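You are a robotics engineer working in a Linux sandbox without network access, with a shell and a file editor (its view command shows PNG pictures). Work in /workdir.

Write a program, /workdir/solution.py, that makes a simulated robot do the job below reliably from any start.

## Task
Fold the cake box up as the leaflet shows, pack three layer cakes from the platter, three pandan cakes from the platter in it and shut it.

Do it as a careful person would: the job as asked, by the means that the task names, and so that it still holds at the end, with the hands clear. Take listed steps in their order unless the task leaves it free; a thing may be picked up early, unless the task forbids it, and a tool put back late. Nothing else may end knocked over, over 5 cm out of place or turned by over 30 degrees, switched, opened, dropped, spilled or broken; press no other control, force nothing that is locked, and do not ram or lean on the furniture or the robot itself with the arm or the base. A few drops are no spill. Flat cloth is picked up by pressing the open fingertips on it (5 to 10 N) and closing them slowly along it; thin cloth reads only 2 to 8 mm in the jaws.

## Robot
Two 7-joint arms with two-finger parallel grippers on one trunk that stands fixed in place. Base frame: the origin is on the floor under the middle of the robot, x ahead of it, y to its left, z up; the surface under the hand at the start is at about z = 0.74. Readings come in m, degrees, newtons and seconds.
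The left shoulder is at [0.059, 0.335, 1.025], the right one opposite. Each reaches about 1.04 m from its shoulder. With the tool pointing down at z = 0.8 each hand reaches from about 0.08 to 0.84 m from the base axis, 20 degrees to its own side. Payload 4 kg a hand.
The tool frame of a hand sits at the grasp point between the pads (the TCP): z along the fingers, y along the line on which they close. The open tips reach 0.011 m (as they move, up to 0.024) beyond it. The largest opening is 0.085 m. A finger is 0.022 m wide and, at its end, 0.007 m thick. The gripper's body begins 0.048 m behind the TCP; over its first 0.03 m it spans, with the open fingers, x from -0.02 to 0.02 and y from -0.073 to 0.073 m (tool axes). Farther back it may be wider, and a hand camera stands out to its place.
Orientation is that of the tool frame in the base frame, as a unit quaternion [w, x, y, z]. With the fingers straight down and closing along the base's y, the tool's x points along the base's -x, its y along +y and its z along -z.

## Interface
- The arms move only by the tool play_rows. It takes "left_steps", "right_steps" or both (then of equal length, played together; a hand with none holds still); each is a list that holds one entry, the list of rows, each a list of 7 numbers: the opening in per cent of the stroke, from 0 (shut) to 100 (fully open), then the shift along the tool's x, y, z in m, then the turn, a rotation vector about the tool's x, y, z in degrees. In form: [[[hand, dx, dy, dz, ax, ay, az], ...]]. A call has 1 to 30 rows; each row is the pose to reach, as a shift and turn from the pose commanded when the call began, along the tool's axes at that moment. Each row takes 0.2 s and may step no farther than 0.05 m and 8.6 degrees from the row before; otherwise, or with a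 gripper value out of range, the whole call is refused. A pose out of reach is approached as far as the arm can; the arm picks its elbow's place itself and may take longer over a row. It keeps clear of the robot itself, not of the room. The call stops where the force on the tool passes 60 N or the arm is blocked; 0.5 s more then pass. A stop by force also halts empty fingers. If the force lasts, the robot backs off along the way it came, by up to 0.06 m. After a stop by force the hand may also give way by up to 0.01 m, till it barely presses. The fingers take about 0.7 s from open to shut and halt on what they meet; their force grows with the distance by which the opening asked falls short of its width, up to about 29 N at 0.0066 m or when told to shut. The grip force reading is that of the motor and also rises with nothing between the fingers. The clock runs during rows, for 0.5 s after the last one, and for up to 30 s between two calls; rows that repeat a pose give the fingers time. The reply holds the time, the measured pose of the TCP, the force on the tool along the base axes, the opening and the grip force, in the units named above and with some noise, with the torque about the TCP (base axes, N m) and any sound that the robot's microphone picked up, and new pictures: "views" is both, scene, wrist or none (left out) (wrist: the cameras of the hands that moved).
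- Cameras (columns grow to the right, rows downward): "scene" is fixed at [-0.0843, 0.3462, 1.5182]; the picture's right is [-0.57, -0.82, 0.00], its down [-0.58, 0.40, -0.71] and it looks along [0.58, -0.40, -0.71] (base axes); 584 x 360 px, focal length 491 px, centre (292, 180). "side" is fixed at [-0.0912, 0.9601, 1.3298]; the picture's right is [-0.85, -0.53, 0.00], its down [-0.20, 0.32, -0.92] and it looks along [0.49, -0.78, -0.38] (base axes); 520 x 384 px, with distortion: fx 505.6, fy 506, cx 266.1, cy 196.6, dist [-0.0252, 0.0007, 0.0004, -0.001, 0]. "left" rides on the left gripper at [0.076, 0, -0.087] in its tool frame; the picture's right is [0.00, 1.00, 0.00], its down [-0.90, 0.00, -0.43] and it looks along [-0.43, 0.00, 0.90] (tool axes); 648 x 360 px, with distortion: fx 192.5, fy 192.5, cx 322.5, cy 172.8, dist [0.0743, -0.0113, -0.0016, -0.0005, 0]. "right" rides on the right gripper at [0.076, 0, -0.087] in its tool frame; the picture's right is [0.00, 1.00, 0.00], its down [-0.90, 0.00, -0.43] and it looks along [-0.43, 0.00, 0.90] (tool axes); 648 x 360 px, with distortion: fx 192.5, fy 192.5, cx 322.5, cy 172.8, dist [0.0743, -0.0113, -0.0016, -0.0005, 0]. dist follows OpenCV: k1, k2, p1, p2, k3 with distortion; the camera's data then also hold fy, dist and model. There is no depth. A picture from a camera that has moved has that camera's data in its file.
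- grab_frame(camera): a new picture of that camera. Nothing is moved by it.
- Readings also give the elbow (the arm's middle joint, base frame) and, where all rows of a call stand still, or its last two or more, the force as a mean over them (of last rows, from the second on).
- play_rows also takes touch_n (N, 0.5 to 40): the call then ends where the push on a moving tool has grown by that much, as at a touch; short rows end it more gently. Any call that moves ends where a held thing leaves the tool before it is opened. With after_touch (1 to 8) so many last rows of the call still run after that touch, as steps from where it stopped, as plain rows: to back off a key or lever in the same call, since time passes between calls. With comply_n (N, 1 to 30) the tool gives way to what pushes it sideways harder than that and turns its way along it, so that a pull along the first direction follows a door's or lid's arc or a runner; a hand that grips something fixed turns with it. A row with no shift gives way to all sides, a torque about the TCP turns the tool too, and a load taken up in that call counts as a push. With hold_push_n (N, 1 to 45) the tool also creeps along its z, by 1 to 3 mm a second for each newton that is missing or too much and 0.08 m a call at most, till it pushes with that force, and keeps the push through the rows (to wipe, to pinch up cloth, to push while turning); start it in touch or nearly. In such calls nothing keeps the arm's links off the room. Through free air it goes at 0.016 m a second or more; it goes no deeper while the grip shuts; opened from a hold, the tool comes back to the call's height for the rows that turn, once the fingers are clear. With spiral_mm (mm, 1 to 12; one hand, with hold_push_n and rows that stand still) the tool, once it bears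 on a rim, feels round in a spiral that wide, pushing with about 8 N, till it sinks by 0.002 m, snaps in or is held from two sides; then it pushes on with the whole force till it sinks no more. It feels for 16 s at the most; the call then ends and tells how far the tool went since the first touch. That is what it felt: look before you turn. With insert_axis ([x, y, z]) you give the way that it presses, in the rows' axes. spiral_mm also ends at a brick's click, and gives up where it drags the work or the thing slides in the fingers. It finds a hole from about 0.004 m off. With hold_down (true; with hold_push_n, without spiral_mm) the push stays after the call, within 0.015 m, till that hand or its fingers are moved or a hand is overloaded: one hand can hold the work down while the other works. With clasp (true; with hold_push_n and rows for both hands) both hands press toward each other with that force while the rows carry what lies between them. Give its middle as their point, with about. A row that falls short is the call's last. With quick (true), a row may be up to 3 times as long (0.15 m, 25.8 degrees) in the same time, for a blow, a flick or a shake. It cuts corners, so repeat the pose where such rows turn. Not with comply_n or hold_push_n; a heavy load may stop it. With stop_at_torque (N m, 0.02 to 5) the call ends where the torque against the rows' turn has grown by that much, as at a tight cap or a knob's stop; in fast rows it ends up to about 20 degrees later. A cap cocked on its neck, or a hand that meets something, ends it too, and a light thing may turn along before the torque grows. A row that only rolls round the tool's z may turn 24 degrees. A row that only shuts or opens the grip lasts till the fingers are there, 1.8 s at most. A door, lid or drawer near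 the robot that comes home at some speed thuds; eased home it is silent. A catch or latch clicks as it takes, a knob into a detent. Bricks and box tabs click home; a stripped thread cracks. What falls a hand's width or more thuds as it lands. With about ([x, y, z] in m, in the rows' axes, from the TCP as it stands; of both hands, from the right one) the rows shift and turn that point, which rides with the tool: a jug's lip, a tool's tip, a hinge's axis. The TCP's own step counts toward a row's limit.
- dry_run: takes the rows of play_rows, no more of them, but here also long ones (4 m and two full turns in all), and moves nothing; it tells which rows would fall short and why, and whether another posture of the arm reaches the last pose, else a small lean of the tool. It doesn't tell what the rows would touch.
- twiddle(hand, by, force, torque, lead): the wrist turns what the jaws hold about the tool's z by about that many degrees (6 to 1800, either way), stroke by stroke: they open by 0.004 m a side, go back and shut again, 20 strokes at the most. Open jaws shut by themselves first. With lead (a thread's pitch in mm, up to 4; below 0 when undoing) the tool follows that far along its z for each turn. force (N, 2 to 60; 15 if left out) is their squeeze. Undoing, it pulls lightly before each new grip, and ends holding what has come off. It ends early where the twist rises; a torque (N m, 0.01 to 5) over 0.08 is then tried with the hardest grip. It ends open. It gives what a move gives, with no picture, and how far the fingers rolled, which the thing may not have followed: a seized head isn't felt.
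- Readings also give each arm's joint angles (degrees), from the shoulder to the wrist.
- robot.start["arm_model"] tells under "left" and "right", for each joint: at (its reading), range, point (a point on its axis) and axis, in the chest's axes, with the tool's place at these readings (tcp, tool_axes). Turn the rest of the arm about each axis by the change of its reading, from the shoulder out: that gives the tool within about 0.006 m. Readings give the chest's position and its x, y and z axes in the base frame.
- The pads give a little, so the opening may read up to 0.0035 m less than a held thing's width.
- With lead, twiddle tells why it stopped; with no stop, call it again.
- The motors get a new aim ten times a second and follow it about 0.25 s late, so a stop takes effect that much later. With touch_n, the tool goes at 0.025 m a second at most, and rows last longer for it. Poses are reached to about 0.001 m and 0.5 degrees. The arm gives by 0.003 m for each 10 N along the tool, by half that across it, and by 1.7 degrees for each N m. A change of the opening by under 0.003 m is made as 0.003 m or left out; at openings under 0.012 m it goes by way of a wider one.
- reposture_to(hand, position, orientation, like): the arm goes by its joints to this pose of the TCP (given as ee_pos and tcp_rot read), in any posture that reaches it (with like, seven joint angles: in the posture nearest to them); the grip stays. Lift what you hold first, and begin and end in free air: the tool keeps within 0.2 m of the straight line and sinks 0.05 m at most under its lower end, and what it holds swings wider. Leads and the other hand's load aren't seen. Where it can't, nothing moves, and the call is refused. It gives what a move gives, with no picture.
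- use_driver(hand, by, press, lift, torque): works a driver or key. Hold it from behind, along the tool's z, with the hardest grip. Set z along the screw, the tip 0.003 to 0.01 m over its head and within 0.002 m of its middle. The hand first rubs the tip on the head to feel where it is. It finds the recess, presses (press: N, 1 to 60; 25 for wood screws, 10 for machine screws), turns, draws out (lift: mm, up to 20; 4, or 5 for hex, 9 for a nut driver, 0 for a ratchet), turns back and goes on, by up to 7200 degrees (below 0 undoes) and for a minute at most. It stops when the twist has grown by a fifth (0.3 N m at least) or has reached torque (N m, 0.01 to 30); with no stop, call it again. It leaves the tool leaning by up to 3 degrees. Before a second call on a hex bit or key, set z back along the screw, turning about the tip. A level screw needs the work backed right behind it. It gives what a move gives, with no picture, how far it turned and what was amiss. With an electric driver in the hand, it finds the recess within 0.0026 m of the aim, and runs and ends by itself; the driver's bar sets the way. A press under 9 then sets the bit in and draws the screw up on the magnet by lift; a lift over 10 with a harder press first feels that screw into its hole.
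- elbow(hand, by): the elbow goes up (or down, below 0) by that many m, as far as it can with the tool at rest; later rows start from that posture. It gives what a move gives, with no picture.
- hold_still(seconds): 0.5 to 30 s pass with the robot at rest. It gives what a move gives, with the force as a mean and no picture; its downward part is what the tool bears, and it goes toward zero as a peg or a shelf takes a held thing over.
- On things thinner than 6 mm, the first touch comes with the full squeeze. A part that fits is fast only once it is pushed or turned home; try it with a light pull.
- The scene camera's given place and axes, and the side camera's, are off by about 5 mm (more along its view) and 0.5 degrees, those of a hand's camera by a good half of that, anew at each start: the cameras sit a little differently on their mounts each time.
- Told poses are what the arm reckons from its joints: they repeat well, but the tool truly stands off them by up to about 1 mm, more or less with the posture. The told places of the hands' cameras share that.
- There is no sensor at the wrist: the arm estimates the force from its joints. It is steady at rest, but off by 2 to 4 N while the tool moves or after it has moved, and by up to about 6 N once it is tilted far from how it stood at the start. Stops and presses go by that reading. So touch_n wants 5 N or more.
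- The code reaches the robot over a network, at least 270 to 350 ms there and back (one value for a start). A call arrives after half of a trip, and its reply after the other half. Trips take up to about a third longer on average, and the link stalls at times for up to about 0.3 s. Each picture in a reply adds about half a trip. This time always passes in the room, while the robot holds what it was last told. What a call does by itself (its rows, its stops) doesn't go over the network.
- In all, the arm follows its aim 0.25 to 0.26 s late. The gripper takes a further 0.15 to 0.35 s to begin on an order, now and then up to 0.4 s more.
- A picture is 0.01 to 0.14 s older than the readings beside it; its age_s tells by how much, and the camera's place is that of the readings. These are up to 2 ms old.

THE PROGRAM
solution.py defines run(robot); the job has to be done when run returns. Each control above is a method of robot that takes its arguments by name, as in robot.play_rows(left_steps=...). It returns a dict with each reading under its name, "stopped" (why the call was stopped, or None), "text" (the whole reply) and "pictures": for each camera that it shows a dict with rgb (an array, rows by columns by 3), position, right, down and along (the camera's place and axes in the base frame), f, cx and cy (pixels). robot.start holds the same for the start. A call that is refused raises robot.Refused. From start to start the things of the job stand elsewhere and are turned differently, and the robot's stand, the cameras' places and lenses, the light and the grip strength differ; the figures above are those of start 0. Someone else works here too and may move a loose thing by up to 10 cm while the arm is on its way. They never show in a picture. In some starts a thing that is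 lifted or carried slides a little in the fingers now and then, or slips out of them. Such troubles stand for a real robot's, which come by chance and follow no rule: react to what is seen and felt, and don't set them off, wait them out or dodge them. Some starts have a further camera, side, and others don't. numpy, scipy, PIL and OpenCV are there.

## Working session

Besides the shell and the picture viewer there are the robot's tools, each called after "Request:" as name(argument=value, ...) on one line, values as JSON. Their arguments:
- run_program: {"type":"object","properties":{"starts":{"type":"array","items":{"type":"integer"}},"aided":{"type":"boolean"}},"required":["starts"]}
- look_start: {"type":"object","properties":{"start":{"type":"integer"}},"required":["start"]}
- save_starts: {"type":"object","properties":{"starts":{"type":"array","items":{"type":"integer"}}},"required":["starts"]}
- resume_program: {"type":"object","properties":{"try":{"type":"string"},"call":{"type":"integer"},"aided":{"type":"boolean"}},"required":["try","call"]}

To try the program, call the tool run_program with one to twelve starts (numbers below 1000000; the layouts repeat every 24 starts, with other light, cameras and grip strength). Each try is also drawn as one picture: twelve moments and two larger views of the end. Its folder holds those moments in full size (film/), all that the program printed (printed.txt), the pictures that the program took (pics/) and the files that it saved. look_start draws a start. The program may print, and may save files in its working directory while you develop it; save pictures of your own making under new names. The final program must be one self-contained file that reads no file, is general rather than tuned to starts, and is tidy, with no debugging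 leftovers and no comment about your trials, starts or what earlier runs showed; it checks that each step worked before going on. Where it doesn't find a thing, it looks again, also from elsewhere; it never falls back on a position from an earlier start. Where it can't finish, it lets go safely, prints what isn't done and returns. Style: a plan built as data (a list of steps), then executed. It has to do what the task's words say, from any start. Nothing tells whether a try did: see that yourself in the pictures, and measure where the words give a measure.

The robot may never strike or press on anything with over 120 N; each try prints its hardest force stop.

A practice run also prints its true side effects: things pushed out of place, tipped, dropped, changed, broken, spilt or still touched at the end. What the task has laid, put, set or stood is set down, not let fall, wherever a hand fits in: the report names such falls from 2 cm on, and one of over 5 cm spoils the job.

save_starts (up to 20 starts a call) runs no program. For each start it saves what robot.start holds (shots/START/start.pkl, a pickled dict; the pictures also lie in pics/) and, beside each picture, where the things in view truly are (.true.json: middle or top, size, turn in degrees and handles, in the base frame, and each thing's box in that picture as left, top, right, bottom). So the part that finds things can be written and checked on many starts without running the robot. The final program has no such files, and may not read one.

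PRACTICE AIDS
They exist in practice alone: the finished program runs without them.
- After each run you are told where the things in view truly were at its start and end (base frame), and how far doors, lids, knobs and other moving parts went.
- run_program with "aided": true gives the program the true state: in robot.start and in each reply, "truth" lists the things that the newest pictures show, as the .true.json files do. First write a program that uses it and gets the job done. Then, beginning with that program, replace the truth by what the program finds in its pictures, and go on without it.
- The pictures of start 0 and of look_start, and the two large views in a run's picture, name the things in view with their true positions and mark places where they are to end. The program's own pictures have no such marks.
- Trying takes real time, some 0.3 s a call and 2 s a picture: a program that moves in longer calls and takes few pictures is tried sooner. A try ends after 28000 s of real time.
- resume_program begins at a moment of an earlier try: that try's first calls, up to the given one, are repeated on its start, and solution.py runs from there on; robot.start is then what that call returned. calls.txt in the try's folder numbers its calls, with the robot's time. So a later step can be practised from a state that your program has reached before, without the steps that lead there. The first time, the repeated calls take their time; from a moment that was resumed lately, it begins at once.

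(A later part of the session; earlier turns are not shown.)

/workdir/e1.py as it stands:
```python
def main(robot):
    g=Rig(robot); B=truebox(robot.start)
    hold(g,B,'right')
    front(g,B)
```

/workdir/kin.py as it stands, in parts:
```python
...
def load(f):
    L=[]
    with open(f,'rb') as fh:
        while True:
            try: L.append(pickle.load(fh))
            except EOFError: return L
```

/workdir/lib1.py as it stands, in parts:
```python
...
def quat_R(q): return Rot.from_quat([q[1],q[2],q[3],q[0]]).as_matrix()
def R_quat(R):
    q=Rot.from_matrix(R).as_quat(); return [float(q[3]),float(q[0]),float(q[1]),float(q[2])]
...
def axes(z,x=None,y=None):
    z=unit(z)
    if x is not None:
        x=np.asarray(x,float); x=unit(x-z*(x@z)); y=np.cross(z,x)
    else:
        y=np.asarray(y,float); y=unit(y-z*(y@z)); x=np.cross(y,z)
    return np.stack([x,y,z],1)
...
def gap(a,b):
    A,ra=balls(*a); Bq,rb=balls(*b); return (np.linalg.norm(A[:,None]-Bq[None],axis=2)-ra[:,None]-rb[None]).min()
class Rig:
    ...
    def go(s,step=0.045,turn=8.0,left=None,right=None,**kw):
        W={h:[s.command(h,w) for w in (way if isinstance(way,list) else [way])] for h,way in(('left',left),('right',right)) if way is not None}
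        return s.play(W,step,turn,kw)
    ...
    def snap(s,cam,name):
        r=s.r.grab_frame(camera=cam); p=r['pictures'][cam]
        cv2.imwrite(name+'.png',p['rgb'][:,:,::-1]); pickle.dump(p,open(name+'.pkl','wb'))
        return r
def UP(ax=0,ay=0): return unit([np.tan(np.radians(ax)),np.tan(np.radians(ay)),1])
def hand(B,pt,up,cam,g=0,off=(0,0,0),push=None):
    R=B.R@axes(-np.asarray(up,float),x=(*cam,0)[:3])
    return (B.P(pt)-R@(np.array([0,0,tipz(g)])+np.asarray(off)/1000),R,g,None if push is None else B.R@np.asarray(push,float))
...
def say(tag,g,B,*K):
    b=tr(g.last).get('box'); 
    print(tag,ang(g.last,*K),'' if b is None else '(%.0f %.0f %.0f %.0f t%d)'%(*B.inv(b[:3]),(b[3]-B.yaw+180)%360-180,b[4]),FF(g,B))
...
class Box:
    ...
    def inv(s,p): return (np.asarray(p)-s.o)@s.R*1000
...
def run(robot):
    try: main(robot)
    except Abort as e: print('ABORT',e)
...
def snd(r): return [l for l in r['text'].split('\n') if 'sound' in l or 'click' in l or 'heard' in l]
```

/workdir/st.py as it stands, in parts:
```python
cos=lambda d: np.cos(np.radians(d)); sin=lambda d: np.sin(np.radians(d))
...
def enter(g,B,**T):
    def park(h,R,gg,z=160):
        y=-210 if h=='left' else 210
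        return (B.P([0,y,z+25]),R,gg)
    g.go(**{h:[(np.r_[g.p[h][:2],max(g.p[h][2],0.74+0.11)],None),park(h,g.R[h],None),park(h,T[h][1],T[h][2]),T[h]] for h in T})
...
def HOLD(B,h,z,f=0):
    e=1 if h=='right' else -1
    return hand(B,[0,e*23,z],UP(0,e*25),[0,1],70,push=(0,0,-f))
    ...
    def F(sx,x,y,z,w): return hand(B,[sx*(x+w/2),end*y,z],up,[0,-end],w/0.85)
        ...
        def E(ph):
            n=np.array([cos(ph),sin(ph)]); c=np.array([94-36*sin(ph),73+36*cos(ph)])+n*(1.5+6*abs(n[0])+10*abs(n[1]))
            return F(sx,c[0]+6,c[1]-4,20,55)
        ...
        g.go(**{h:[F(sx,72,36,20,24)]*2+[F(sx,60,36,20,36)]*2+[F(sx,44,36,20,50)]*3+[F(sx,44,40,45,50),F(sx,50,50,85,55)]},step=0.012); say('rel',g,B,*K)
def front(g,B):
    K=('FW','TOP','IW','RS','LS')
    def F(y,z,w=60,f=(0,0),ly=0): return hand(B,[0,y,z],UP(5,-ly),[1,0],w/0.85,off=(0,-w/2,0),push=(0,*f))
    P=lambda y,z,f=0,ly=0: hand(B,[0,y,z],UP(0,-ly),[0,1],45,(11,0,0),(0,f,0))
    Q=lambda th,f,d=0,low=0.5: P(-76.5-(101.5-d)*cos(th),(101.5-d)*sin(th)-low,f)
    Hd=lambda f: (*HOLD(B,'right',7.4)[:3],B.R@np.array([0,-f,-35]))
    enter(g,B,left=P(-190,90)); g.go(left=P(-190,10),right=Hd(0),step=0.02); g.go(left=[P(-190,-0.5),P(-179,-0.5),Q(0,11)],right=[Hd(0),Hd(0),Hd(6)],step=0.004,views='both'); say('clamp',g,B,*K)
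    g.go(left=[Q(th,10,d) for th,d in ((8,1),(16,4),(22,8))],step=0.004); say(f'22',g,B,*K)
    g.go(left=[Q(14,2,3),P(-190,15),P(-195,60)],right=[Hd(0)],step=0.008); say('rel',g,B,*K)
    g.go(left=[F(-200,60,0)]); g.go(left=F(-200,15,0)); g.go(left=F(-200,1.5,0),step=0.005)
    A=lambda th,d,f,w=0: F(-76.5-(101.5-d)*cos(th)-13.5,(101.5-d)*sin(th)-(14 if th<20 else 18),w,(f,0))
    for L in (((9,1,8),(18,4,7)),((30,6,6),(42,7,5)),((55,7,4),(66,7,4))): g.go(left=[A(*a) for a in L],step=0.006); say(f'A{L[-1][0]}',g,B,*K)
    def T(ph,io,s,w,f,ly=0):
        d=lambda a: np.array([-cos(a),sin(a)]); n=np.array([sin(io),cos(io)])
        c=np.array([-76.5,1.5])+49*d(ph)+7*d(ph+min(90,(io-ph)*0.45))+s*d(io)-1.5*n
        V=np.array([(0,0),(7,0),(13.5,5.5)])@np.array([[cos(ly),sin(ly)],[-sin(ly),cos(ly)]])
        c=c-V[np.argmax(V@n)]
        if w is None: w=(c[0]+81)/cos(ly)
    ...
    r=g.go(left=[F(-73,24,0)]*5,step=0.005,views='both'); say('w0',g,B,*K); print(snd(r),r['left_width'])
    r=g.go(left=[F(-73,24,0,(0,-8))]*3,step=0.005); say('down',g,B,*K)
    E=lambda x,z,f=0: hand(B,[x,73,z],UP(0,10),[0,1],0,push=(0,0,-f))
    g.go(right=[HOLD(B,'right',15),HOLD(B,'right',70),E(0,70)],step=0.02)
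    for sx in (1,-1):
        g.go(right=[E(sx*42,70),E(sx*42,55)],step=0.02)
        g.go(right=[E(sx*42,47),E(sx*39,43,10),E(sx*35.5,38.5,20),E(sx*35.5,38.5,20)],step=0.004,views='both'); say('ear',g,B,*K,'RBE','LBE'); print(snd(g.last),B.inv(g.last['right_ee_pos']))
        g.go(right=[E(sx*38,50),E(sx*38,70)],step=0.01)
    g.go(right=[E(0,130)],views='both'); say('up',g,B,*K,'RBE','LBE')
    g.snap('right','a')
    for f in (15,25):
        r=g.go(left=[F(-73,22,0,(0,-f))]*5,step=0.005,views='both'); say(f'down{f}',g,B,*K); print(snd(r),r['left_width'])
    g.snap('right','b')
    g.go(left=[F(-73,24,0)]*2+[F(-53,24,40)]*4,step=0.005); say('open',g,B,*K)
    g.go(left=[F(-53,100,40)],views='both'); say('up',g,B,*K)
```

Request:
resume_program(try="029_start0", call=51, aided=true)

```text
start 0: the program ran to its end; ended at 235 s after 45 calls; force stops 0; side effects: none; picture: runs/036_start0/film.png
truly, at the start (base frame, m): cake box middle [0.507, -0.184, 0.741], turned -159.0 degrees; layer cake middle [0.502, 0.212, 0.755], turned -82.0 degrees; cake box inside top [0.507, -0.185, 0.743], turned -159.0 degrees; layer cake middle [0.363, 0.197, 0.755], turned -80.0 degrees; layer cake middle [0.433, 0.204, 0.755], turned -89.0 degrees; pandan cake middle [0.37, 0.127, 0.755], turned -84.0 degrees; pandan cake middle [0.51, 0.142, 0.755], turned 16.0 degrees; pandan cake middle [0.44, 0.135, 0.755], turned -34.0 degrees; platter middle [0.436, 0.171, 0.746], turned -84.0 degrees; cake box front wall middle [0.47, -0.089, 0.741], turned to -0.0 degrees (shut 90.0, open 0.0); cake box right front ear middle [0.362, -0.13, 0.741], turned to -0.0 degrees (shut 90.0, open 0.0); cake box wall top middle [0.46, -0.064, 0.741], turned to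 -0.0 degrees (shut 90.0, open 0.0); cake box right side middle [0.399, -0.226, 0.741], turned to 0.0 degrees (shut 90.0, open 0.0); cake box inner wall middle [0.45, -0.038, 0.741], turned to 0.0 degrees (shut 90.0, open 0.0); cake box left front ear middle [0.578, -0.046, 0.741], turned to -0.0 degrees (shut 90.0, open 0.0); cake box back wall middle [0.544, -0.278, 0.741], turned to -0.0 degrees (shut 90.0, open 0.0)
truly, at the end (base frame, m): cake box middle [0.459, -0.16, 0.741], turned -175.0 degrees; layer cake middle [0.502, 0.212, 0.755], turned -82.0 degrees; cake box inside top [0.459, -0.162, 0.743], turned -175.0 degrees; layer cake middle [0.363, 0.197, 0.755], turned -80.0 degrees; layer cake middle [0.433, 0.204, 0.755], turned -89.0 degrees; pandan cake middle [0.37, 0.127, 0.755], turned -84.0 degrees; pandan cake middle [0.51, 0.142, 0.755], turned 16.0 degrees; pandan cake middle [0.44, 0.135, 0.755], turned -34.0 degrees; cake box inner wall middle [0.452, -0.076, 0.796], turned to 71.0 degrees (shut 90.0, open 0.0); cake box wall top middle [0.451, -0.054, 0.784], turned to 34.2 degrees (shut 90.0, open 0.0); cake box front wall middle [0.452, -0.069, 0.761], turned to 52.9 degrees (shut 90.0, open 0.0); cake box right front ear middle [0.385, -0.091, 0.772], turned to 87.4 degrees (shut 90.0, open 0.0); cake box left front ear middle [0.519, -0.081, 0.77], turned to 87.6 degrees (shut 90.0, open 0.0); cake box right back ear middle [0.395, -0.238, 0.772], turned to 91.2 degrees (shut 90.0, open 0.0); cake box left back ear middle [0.532, -0.227, 0.77], turned to 90.8 degrees (shut 90.0, open 0.0); cake box right side middle [0.362, -0.168, 0.766], turned to 77.0 degrees (shut 90.0, open 0.0)
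truly, parts that move: cake box front wall turns from 90 (shut) to 0 (open) degrees: -0 at the start, -0 to 92.6 on the way, 52.9 at the end; cake box right front ear turns from 90 (shut) to 0 (open) degrees: -0 at the start, -0 to 101.1 on the way, 87.4 at the end; cake box wall top turns from 90 (shut) to 0 (open) degrees: -0 at the start, -0 to 60.6 on the way, 34.2 at the end; cake box right side turns from 90 (shut) to 0 (open) degrees: 0 at the start, 0 to 90.2 on the way, 77 at the end; cake box inner wall turns from 90 (shut) to 0 (open) degrees: 0 at the start, 0 to 124.2 on the way, 71 at the end; cake box left front ear turns from 90 (shut) to 0 (open) degrees: -0 at the start, -0 to 107.5 on the way, 87.6 at the end; cake box back wall turns from 90 (shut) to 0 (open) degrees: -0 at the start, -0 to -0 on the way, -0 at the end; cake box left side turns from 90 (shut) to 0 (open) degrees: 81.6 at the start, 81.6 to 91.8 on the way, 88.4 at the end
=76.8 LS=81.6 (-1 0 1 0 t0) l[-2,-10,,3] r[1,1,33]
A42 FW=11.9 TOP=22.9 IW=37.5 RS=76.8 LS=81.6 (-1 0 1 0 t0) l[-2,-4,-1] r[1,0,34]
A66 FW=36.8 TOP=24.5 IW=37.8 RS=76.8 LS=81.6 (-1 0 1 0 t0) l[0,-4,1] r[1,0,33]
T(55, 112) FW=42.0 TOP=30.8 IW=45.9 RS=76.8 LS=None RFE=90.7 LFE=None (-1 0 1 0 t0) l[-2,-5,1] r[1,0,34]
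T(72, 130) FW=70.5 TOP=24.9 IW=36.5 RS=None LS=None RFE=90.7 LFE=90.8 (-1 0 1 0 t0) l[-3,-2,0] r[1,0,34]
T(88, 150) FW=89.1 TOP=25.3 IW=37.2 RS=None LS=None RFE=93.6 LFE=90.8 (-1 0 1 0 t0) l[-2,0,3] r[1,0,33]
open FW=91.5 TOP=23.0 IW=33.9 RS=None LS=None RFE=96.1 LFE=98.2 (-1 0 1 0 t0) l[0,0,4] r[1,1,34]
lean FW=92.4 TOP=24.2 IW=35.9 RS=None LS=None RFE=99.9 LFE=104.6 (-1 0 1 0 t0) l[-1,-1,0] r[1,0,33]
T(87, 170) FW=92.4 TOP=28.2 IW=45.4 RS=None LS=None RFE=100.7 LFE=104.6 (-1 0 1 0 t0) l[-2,-1,4] r[1,0,33]
T(86, 185) FW=90.7 TOP=27.7 IW=62.1 RS=None LS=None RFE=98.8 LFE=94.2 (-1 0 1 0 t0) l[0,1,7] r[1,0,33]
T(86, 200) FW=91.7 TOP=25.6 IW=70.5 RS=None LS=None RFE=99.5 LFE=98.7 (-1 0 1 0 t0) l[0,1,12] r[1,0,33]
T(86, 215) FW=91.4 TOP=21.1 IW=82.5 RS=None LS=None RFE=97.7 LFE=96.9 (-1 0 1 0 t0) l[1,1,18] r[0,0,33]
T(86, 230) FW=88.7 TOP=28.7 IW=102.2 RS=None LS=None RFE=89.4 LFE=89.4 (-1 0 1 0 t0) l[2,1,12] r[1,0,33]
T(86, 245) FW=89.1 TOP=29.8 IW=109.4 RS=None LS=None RFE=89.5 LFE=89.5 (-1 0 1 0 t0) l[0,5,12] r[1,0,33]
w11 FW=89.5 TOP=31.8 IW=116.3 RS=None LS=None RFE=89.5 LFE=89.5 (-1 0 1 0 t0) l[0,2,13] r[1,0,33]
[] 0.02
w0 FW=90.5 TOP=40.6 IW=124.2 RS=None LS=None RFE=89.9 LFE=89.9 (-1 0 1 0 t0) l[0,-2,10] r[1,0,33]
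[] 0.0136
down FW=90.6 TOP=56.6 IW=122.3 RS=None LS=None RFE=90.0 LFE=90.0 (-1 0 1 0 t0) l[-1,-3,14] r[1,0,33]
ear FW=90.5 TOP=59.6 IW=119.8 RS=89.2 LS=None RFE=90.0 LFE=90.0 RBE=93.7 LBE=None (-1 1 1 0 t0) l[0,-4,16] r[-1,-1,22]
[] [35.0129 76.6401 63.4   ]
ear FW=90.5 TOP=60.0 IW=119.4 RS=None LS=90.7 RFE=90.0 LFE=90.0 RBE=None LBE=92.5 (0 2 1 0 t0) l[0,-2,14] r[-1,1,18]
[] [-34.8365  76.8286  62.2   ]
up FW=90.5 TOP=60.1 IW=119.4 RS=90.1 LS=91.8 RFE=90.0 LFE=90.0 RBE=91.5 LBE=None (0 2 2 0 t0) l[0,-3,15] r[-1,0,-1]
down15 FW=90.5 TOP=60.1 IW=119.4 RS=90.1 LS=91.8 RFE=90.0 LFE=90.0 (0 2 2 0 t0) l[2,-4,26] r[-1,0,-1]
[] 0.0093
down25 FW=90.5 TOP=60.5 IW=119.0 RS=90.1 LS=91.8 RFE=90.0 LFE=90.0 (0 2 2 0 t0) l[1,-3,34] r[-1,0,-1]
[] 0.0093
open FW=86.5 TOP=46.4 IW=98.1 RS=88.4 LS=88.4 RFE=89.3 LFE=89.3 (-0 -3 1 0 t0) l[-2,1,1] r[-1,0,-1]
up FW=52.9 TOP=34.2 IW=71.0 RS=77.0 LS=None RFE=87.4 LFE=87.6 (-0 -2 1 0 t0) l[-3,0,0] r[-1,0,-1]
```

```bash
cd /workdir; python3 - <<'E'
exec(open('/workdir/lib1.py').read())
B=Box(0.46,-0.162,180)
for xl,ll in((0,5),(30,5),(30,12),(40,12),(30,20)):
  L=hand(B,[xl,-73,22],UP(ll,0),[1,0],10)
  for cam in([0,1],[-1,0],[-1,1]):
    print(xl,ll,cam,[round(1000*gap(L[:3],hand(B,[xr,-71,52],UP(*u),cam,0)[:3])) for xr,u in((-55,(-15,10)),(-55,(-20,0)),(-65,(-20,0)),(-65,(-15,15)),(-75,(-15,15)),(-55,(-10,20)))])
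E
```

```text
0 5 [0, 1] [-21, -29, -24, -16, -13, -11]
0 5 [-1, 0] [-9, -10, -5, -2, 2, -6]
0 5 [-1, 1] [-8, -3, 3, -4, 3, -12]
30 5 [0, 1] [-12, -7, 2, 0, 8, -7]
30 5 [-1, 0] [4, 8, 17, 14, 21, 6]
30 5 [-1, 1] [11, 17, 25, 19, 27, 2]
30 12 [0, 1] [0, 6, 16, 12, 21, 1]
30 12 [-1, 0] [12, 19, 28, 23, 31, 12]
30 12 [-1, 1] [22, 28, 37, 30, 39, 12]
40 12 [0, 1] [9, 16, 26, 21, 30, 8]
40 12 [-1, 0] [20, 28, 37, 31, 40, 18]
40 12 [-1, 1] [31, 37, 46, 39, 48, 20]
30 20 [0, 1] [16, 22, 32, 27, 36, 14]
30 20 [-1, 0] [26, 33, 43, 37, 46, 23]
30 20 [-1, 1] [36, 43, 52, 45, 54, 25]
```

```bash
cd /workdir; python3 - <<'E'
s=open('st.py').read()
s=s.replace("hand(B,[0,y,z],UP(5,-ly),[1,0],w/0.85","hand(B,[30,y,z],UP(12,-ly),[1,0],w/0.85")
s=s.replace("g.go(left=F(-200,1.5,0),step=0.005)","g.go(left=F(-200,3,0),step=0.005)")
a=s.index("    g.go(right=[E(0,130)]")
s=s[:a]+'''    Z=lambda z,f=0: hand(B,[-55,-69,z],UP(-15,10),[-1,1],0,push=(0,0,-f))
    g.go(right=[E(-50,90),Z(90),Z(65)],step=0.02,views='both'); say('up',g,B,*K,'RBE','LBE')
    for f in (10,20,30,40):
        r=g.go(left=[F(-73,22,0,(0,-20))],right=[Z(56,f)]*3,step=0.005); say(f'down{f}',g,B,*K); print(snd(r),r['left_width'])
    g.snap('right','a'); g.snap('left','b')
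    g.go(left=[F(-73,24,0)]*2+[F(-53,24,40)]*4,right=[Z(54,20)],step=0.005); say('open',g,B,*K); print(snd(g.last))
    g.go(left=[F(-53,100,40)],right=Z(130),views='both'); say('up',g,B,*K)
'''
open('st.py','w').write(s)
E
cat lib1.py st.py e1.py > solution.py
```

```text
(no output)
```

Request:
resume_program(try="029_start0", call=51, aided=true)

```text
start 0: the program ran to its end; ended at 245 s after 47 calls; force stops 1, the hardest at 60 N; side effects: cake box inner is still touched; picture: runs/037_start0/film.png
truly, at the start (base frame, m): cake box middle [0.507, -0.184, 0.741], turned -159.0 degrees; layer cake middle [0.502, 0.212, 0.755], turned -82.0 degrees; cake box inside top [0.507, -0.185, 0.743], turned -159.0 degrees; layer cake middle [0.363, 0.197, 0.755], turned -80.0 degrees; layer cake middle [0.433, 0.204, 0.755], turned -89.0 degrees; pandan cake middle [0.37, 0.127, 0.755], turned -84.0 degrees; pandan cake middle [0.51, 0.142, 0.755], turned 16.0 degrees; pandan cake middle [0.44, 0.135, 0.755], turned -34.0 degrees; platter middle [0.436, 0.171, 0.746], turned -84.0 degrees; cake box front wall middle [0.47, -0.089, 0.741], turned to -0.0 degrees (shut 90.0, open 0.0); cake box right front ear middle [0.362, -0.13, 0.741], turned to -0.0 degrees (shut 90.0, open 0.0); cake box wall top middle [0.46, -0.064, 0.741], turned to -0.0 degrees (shut 90.0, open 0.0); cake box right side middle [0.399, -0.226, 0.741], turned to 0.0 degrees (shut 90.0, open 0.0); cake box inner wall middle [0.45, -0.038, 0.741], turned to 0.0 degrees (shut 90.0, open 0.0); cake box left front ear middle [0.578, -0.046, 0.741], turned to -0.0 degrees (shut 90.0, open 0.0); cake box back wall middle [0.544, -0.278, 0.741], turned to -0.0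 degrees (shut 90.0, open 0.0)
truly, at the end (base frame, m): cake box middle [0.461, -0.177, 0.742], turned -175.0 degrees; layer cake middle [0.502, 0.212, 0.755], turned -82.0 degrees; cake box inside top [0.461, -0.179, 0.743], turned -175.0 degrees; layer cake middle [0.363, 0.197, 0.755], turned -80.0 degrees; layer cake middle [0.433, 0.204, 0.755], turned -89.0 degrees; pandan cake middle [0.37, 0.127, 0.755], turned -84.0 degrees; pandan cake middle [0.51, 0.142, 0.755], turned 16.0 degrees; pandan cake middle [0.44, 0.135, 0.755], turned -34.0 degrees; cake box inner wall middle [0.452, -0.083, 0.785], turned to 109.1 degrees (shut 90.0, open 0.0); cake box right front ear middle [0.392, -0.11, 0.766], turned to 90.7 degrees (shut 90.0, open 0.0); cake box front wall middle [0.452, -0.082, 0.757], turned to 39.4 degrees (shut 90.0, open 0.0); cake box wall top middle [0.45, -0.061, 0.776], turned to 16.3 degrees (shut 90.0, open 0.0); cake box left front ear middle [0.517, -0.101, 0.767], turned to 94.1 degrees (shut 90.0, open 0.0); cake box left side middle [0.552, -0.169, 0.766], turned to 88.8 degrees (shut 90.0, open 0.0); cake box right side middle [0.37, -0.186, 0.766], turned to 89.8 degrees (shut 90.0, open 0.0); cake box right back ear middle [0.403, -0.255, 0.766], turned to 91.4 degrees (shut 90.0, open 0.0)
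truly, parts that move: cake box front wall turns from 90 (shut) to 0 (open) degrees: -0 at the start, -0 to 86.9 on the way, 39.4 at the end; cake box right front ear turns from 90 (shut) to 0 (open) degrees: -0 at the start, -0 to 93.3 on the way, 90.7 at the end; cake box wall top turns from 90 (shut) to 0 (open) degrees: -0 at the start, -0 to 21.7 on the way, 16.3 at the end; cake box right side turns from 90 (shut) to 0 (open) degrees: 0 at the start, 0 to 92 on the way, 89.8 at the end; cake box inner wall turns from 90 (shut) to 0 (open) degrees: 0 at the start, 0 to 109.1 on the way, 109.1 at the end; cake box left front ear turns from 90 (shut) to 0 (open) degrees: -0 at the start, -0 to 94.1 on the way, 94.1 at the end; cake box back wall turns from 90 (shut) to 0 (open) degrees: -0 at the start, -0 to -0 on the way, 0 at the end; cake box left side turns from 90 (shut) to 0 (open) degrees: 81.6 at the start, 81.6 to 92 on the way, 88.8 at the end
76.8 LS=None (-1 1 1 0 t0) l[-1,-4,0] r[0,1,33]
T(55, 112) FW=40.9 TOP=21.7 IW=58.3 RS=76.8 LS=None RFE=90.7 LFE=None (-1 1 1 0 t0) l[-2,-5,1] r[0,1,33]
T(72, 130) FW=68.7 TOP=17.9 IW=48.8 RS=76.8 LS=None RFE=90.7 LFE=None (-1 1 1 0 t0) l[-3,-1,0] r[0,1,33]
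T(88, 150) FW=86.9 TOP=18.4 IW=50.8 RS=76.8 LS=None RFE=90.7 LFE=None (-1 1 1 0 t0) l[-3,0,3] r[0,1,33]
open FW=60.1 TOP=14.5 IW=50.6 RS=76.8 LS=None RFE=90.7 LFE=None (-1 1 1 0 t0) l[-2,-2,4] r[0,1,33]
lean FW=64.9 TOP=13.4 IW=49.0 RS=76.8 LS=None RFE=90.7 LFE=None (-1 1 1 0 t0) l[-4,-1,3] r[0,1,33]
T(87, 170) FW=60.5 TOP=16.0 IW=58.9 RS=76.8 LS=None RFE=90.7 LFE=None (-1 1 1 0 t0) l[-4,-2,3] r[0,1,33]
T(86, 185) FW=57.1 TOP=17.5 IW=65.4 RS=76.8 LS=None RFE=90.7 LFE=None (-1 1 1 0 t0) l[-2,0,5] r[0,1,33]
T(86, 200) FW=55.4 TOP=19.1 IW=72.6 RS=76.8 LS=None RFE=90.7 LFE=None (-1 1 1 0 t0) l[-4,-2,5] r[0,1,33]
T(86, 215) FW=54.1 TOP=19.1 IW=79.7 RS=76.8 LS=None RFE=90.7 LFE=None (-1 1 1 0 t0) l[-2,-2,4] r[0,1,33]
T(86, 230) FW=54.5 TOP=19.1 IW=85.3 RS=76.8 LS=None RFE=90.7 LFE=None (-1 1 1 0 t0) l[-3,0,5] r[0,1,33]
T(86, 245) FW=54.0 TOP=18.8 IW=90.4 RS=76.9 LS=None RFE=91.9 LFE=None (-1 1 1 0 t0) l[-3,-1,5] r[0,1,33]
w11 FW=54.9 TOP=18.8 IW=90.5 RS=77.0 LS=None RFE=93.3 LFE=None (-1 1 1 0 t0) l[-4,-2,6] r[0,1,33]
[] 0.0423
w0 FW=54.7 TOP=18.8 IW=91.0 RS=77.4 LS=None RFE=93.3 LFE=None (-1 1 1 0 t0) l[-4,-2,5] r[0,1,33]
[] 0.0423
down FW=53.5 TOP=18.7 IW=91.7 RS=77.8 LS=None RFE=92.2 LFE=None (-1 1 1 0 t0) l[-5,1,8] r[0,1,33]
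ear FW=48.5 TOP=18.0 IW=97.2 RS=92.0 LS=None RFE=90.8 LFE=None RBE=93.7 LBE=90.9 (7 5 1 -4 t0) l[-2,0,5] r[-1,1,6]
[] [37.5731 77.2191 55.6   ]
ear FW=44.9 TOP=16.7 IW=98.1 RS=None LS=92.0 RFE=88.3 LFE=89.6 RBE=None LBE=88.4 (4 8 1 -2 t0) l[-5,-1,3] r[1,0,31]
[] [-36.8937  77.4101  67.2   ]
up FW=45.1 TOP=16.6 IW=98.3 RS=80.0 LS=81.6 RFE=88.8 LFE=89.6 RBE=91.5 LBE=None (4 8 1 -2 t0) l[-4,-1,4] r[-1,0,-1]
down10 FW=40.3 TOP=16.7 IW=108.6 RS=89.7 LS=89.1 RFE=91.0 LFE=93.4 (4 8 1 -2 t0) l[-5,1,7] r[-2,-3,9]
[] 0.0412
down20 FW=40.1 TOP=16.7 IW=108.7 RS=89.8 LS=89.2 RFE=90.8 LFE=93.4 (4 8 2 -2 t0) l[-5,1,7] r[-2,-3,18]
[] 0.0412
down30 FW=39.8 TOP=16.7 IW=108.8 RS=89.9 LS=89.2 RFE=90.6 LFE=93.5 (4 8 2 -2 t0) l[-5,1,6] r[-3,-3,28]
[] 0.0412
down40 FW=39.5 TOP=16.7 IW=108.9 RS=90.0 LS=89.4 RFE=90.4 LFE=93.7 (4 8 2 -2 t0) l[-5,0,6] r[-3,-3,36]
[] 0.0409
STOP stopped in row 7 (right hand): the force on the tool passed its limit at 60 N (the readings are from after the stop); th
ABORT stopped
```

```bash
cd /workdir; python3 - <<'E'
s=open('st.py').read()
a=s.index("def front(")
s=s[:a]+'''def touch(B,c,n,up,cam,f=0):
    """shut fingers whose foremost corner along n lies at c (y and z; x is the middle of the tips)"""
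    R=axes(-np.asarray(up,float),x=(*cam,0)[:3]); n=np.asarray(n,float)
    V=np.array([(a*u,b*v,w) for u,v,w in((11,7,0),(8,13.5,-5.5)) for a in(1,-1) for b in(1,-1)])@R.T
    v=V[np.argmax(V@n)]*(np.abs(n)>1e-6)
    return hand(B,np.asarray(c)-v,up,cam,0,push=n*f)
def front(g,B):
    K=('FW','TOP','IW','RS','LS')
    def F(y,z,w=60,f=(0,0)): return hand(B,[40,y,z],UP(12,0),[1,0],w/0.85,off=(0,w/2,0),push=(0,*f))
    P=lambda y,z,f=0,ly=0: hand(B,[0,y,z],UP(0,-ly),[0,1],45,(11,0,0),(0,f,0))
    Q=lambda th,f,d=0,low=0.5: P(-76.5-(101.5-d)*cos(th),(101.5-d)*sin(th)-low,f)
    Hd=lambda f: (*HOLD(B,'right',7.4)[:3],B.R@np.array([0,-f,-35]))
    enter(g,B,left=P(-190,90)); g.go(left=P(-190,10),right=Hd(0),step=0.02); g.go(left=[P(-190,-0.5),P(-179,-0.5),Q(0,11)],right=[Hd(0),Hd(0),Hd(6)],step=0.004,views='both'); say('clamp',g,B,*K)
    g.go(left=[Q(th,10,d) for th,d in ((8,1),(16,4),(22,8))],step=0.004); say(f'22',g,B,*K)
    g.go(left=[Q(14,2,3),P(-190,15),P(-195,60)],right=[Hd(0)],step=0.008); say('rel',g,B,*K)
    G=lambda y,z,f=0,x=10: hand(B,[x,y,z],UP(4,0),[1,0],0,push=(0,f,0))
    g.go(left=[G(-200,60)]); g.go(left=G(-200,15)); g.go(left=G(-200,2),step=0.005)
    A=lambda th,d,f: G(-76.5-(101.5-d)*cos(th)-13.5,(101.5-d)*sin(th)-(14 if th<20 else 18),f)
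    for L in (((9,1,8),(18,4,7)),((30,6,6),(42,7,5)),((55,7,4),(66,7,4))): g.go(left=[A(*a) for a in L],step=0.006); say(f'A{L[-1][0]}',g,B,*K)
    def wall(ph,io,s):
        d=lambda a: np.array([-cos(a),sin(a)]); n=np.array([sin(io),cos(io)])
        return np.array([-76.5,1.5])+49*d(ph)+7*d(ph+min(90,(io-ph)*0.45))+s*d(io)-1.5*n,(0,*n)
    def T(ph,io,s,f,x=40,lx=12):
        c,n=wall(ph,io,s); return touch(B,(x,*c),n,UP(lx,-5),[1,0],f)
    def U(ph,io,s,f,lift=0):
        c,n=wall(ph,io,s); return touch(B,(-60,c[0],c[1]+lift),n,UP(-18,10),[0,1],f)
    K+=('RFE','LFE')
    for a in ((55,112,24,4,20,6),(72,130,21,5,30,9),(85,150,19,7),(85,170,19,9),(85,190,20,10),(86,205,21,10)):
        g.go(left=[T(*a)],step=0.005); say(f'T{a[:2]}',g,B,*K)
    g.go(right=[HOLD(B,'right',15),HOLD(B,'right',75),U(87,205,30,0,30)],step=0.02,views='both'); say('off',g,B,*K)
    g.go(right=[U(87,205,30,0,5),U(88,215,29,8)],step=0.005); say('over',g,B,*K)
    g.go(right=[U(88,222,29,8),U(88,230,29,8)],left=[T(86,205,21,0),F(-50,75,0)],step=0.006); say('230',g,B,*K)
    g.go(left=[F(-86,75,66)]*4); g.go(left=[F(-86,24,66),F(-80,24,66)],step=0.01); say('straddle',g,B,*K)
    g.go(left=[F(-79,24,w) for w in range(62,18,-4)]+[F(-78.5,24,18)]*2); say('w18',g,B,*K)
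    r=g.go(left=[F(-76,24,10)]*2+[F(-73.5,24,0)]*4,right=[U(88,230,29,0,6),U(88,205,35,0,40)],step=0.01,views='both'); say('w0',g,B,*K); print(snd(r),r['left_width'])
    r=g.go(left=[F(-73.5,24,0,(0,-8))]*3,step=0.005); say('down',g,B,*K)
    E=lambda x,z,f=0: hand(B,[x,73,z],UP(0,10),[0,1],0,push=(0,0,-f))
    g.go(right=[E(0,80)],step=0.03)
    for sx in (1,-1):
        g.go(right=[E(sx*42,70),E(sx*42,55)],step=0.02)
        g.go(right=[E(sx*42,47),E(sx*39,43,10),E(sx*35.5,38.5,20),E(sx*35.5,38.5,20)],step=0.004,views='both'); say('ear',g,B,*K,'RBE','LBE')
        g.go(right=[E(sx*38,50),E(sx*38,70)],step=0.01)
    Z=lambda z,f=0: hand(B,[-60,-71,z],UP(-18,3),[0,1],0,push=(0,0,-f))
    g.go(right=[E(-50,90),Z(90),Z(65)],step=0.02,views='both'); say('up',g,B,*K,'RBE','LBE')
    for f in (10,20,30,40):
        r=g.go(left=[F(-73.5,22,0,(0,-20))],right=[Z(56,f)]*3,step=0.005); say(f'down{f}',g,B,*K); print(snd(r),r['left_width'])
    g.snap('right','a'); g.snap('left','b')
    g.go(left=[F(-73.5,24,0)]*2+[F(-93,24,40)]*4,right=[Z(54,20)],step=0.005); say('open',g,B,*K); print(snd(g.last))
    g.go(left=[F(-93,100,40)],right=Z(130),views='both'); say('up',g,B,*K)
'''
open('st.py','w').write(s)
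E
cat lib1.py st.py e1.py > solution.py
cat > mock.py <<'E'
import sys,pickle,numpy as np
exec(open('/workdir/solution.py').read())
from kin import load
class M:
    def __init__(s,st): s.start=st; s.st=dict(st); s.n=0; s.t=0
    def play_rows(s,**k):
        s.n+=1
        for h in('left','right'):
            if h+'_steps' in k:
                rows=np.array(k[h+'_steps'][0]); assert len(rows)<=30
                d=np.diff(np.vstack([np.zeros(7),rows]),axis=0); assert np.linalg.norm(d[:,1:4],axis=1).max()<=0.0501
                Q=Rot.from_rotvec(np.vstack([np.zeros(3),rows[:,4:]]),degrees=True); assert np.degrees((Q[:-1].inv()*Q[1:]).magnitude()).max()<=8.6
                r=rows[-1]; R=quat_R(s.st[h+'_tcp_rot'])
                s.st[h+'_ee_pos']=np.array(s.st[h+'_ee_pos'])+R@r[1:4]; s.st[h+'_tcp_rot']=R_quat(R@Rot.from_rotvec(r[4:],degrees=True).as_matrix()); n=len(rows)
        s.t+=n*0.2+0.8; s.st['stopped']=None; return dict(s.st)
    def grab_frame(s,camera): return dict(pictures={camera:dict(rgb=np.zeros((2,2,3),np.uint8))})
    def __getattr__(s,n): return lambda **k: dict(s.st)
st=load(f'/workdir/runs/{sys.argv[1]}_start0/log.pkl')[int(sys.argv[2])-1]['r']
import os; os.chdir('/tmp')
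say=lambda tag,*a: print(tag,end='; ')
m=M(st); run(m); print('\ncalls',m.n,'time',m.t)
E
python3 mock.py 029 51
```

```text
hold; clamp; 22; rel; A18; A42; A66; T(55, 112); T(72, 130); T(85, 150); T(85, 170); T(85, 190); T(86, 205); off; over; 230; straddle; w18; w0; [] 0.0548
down; ear; ear; up; down10; [] 0.0548
down20; [] 0.0548
down30; [] 0.0548
down40; [] 0.0548
open; []
up; 
calls 42 time 87.59999999999997
```

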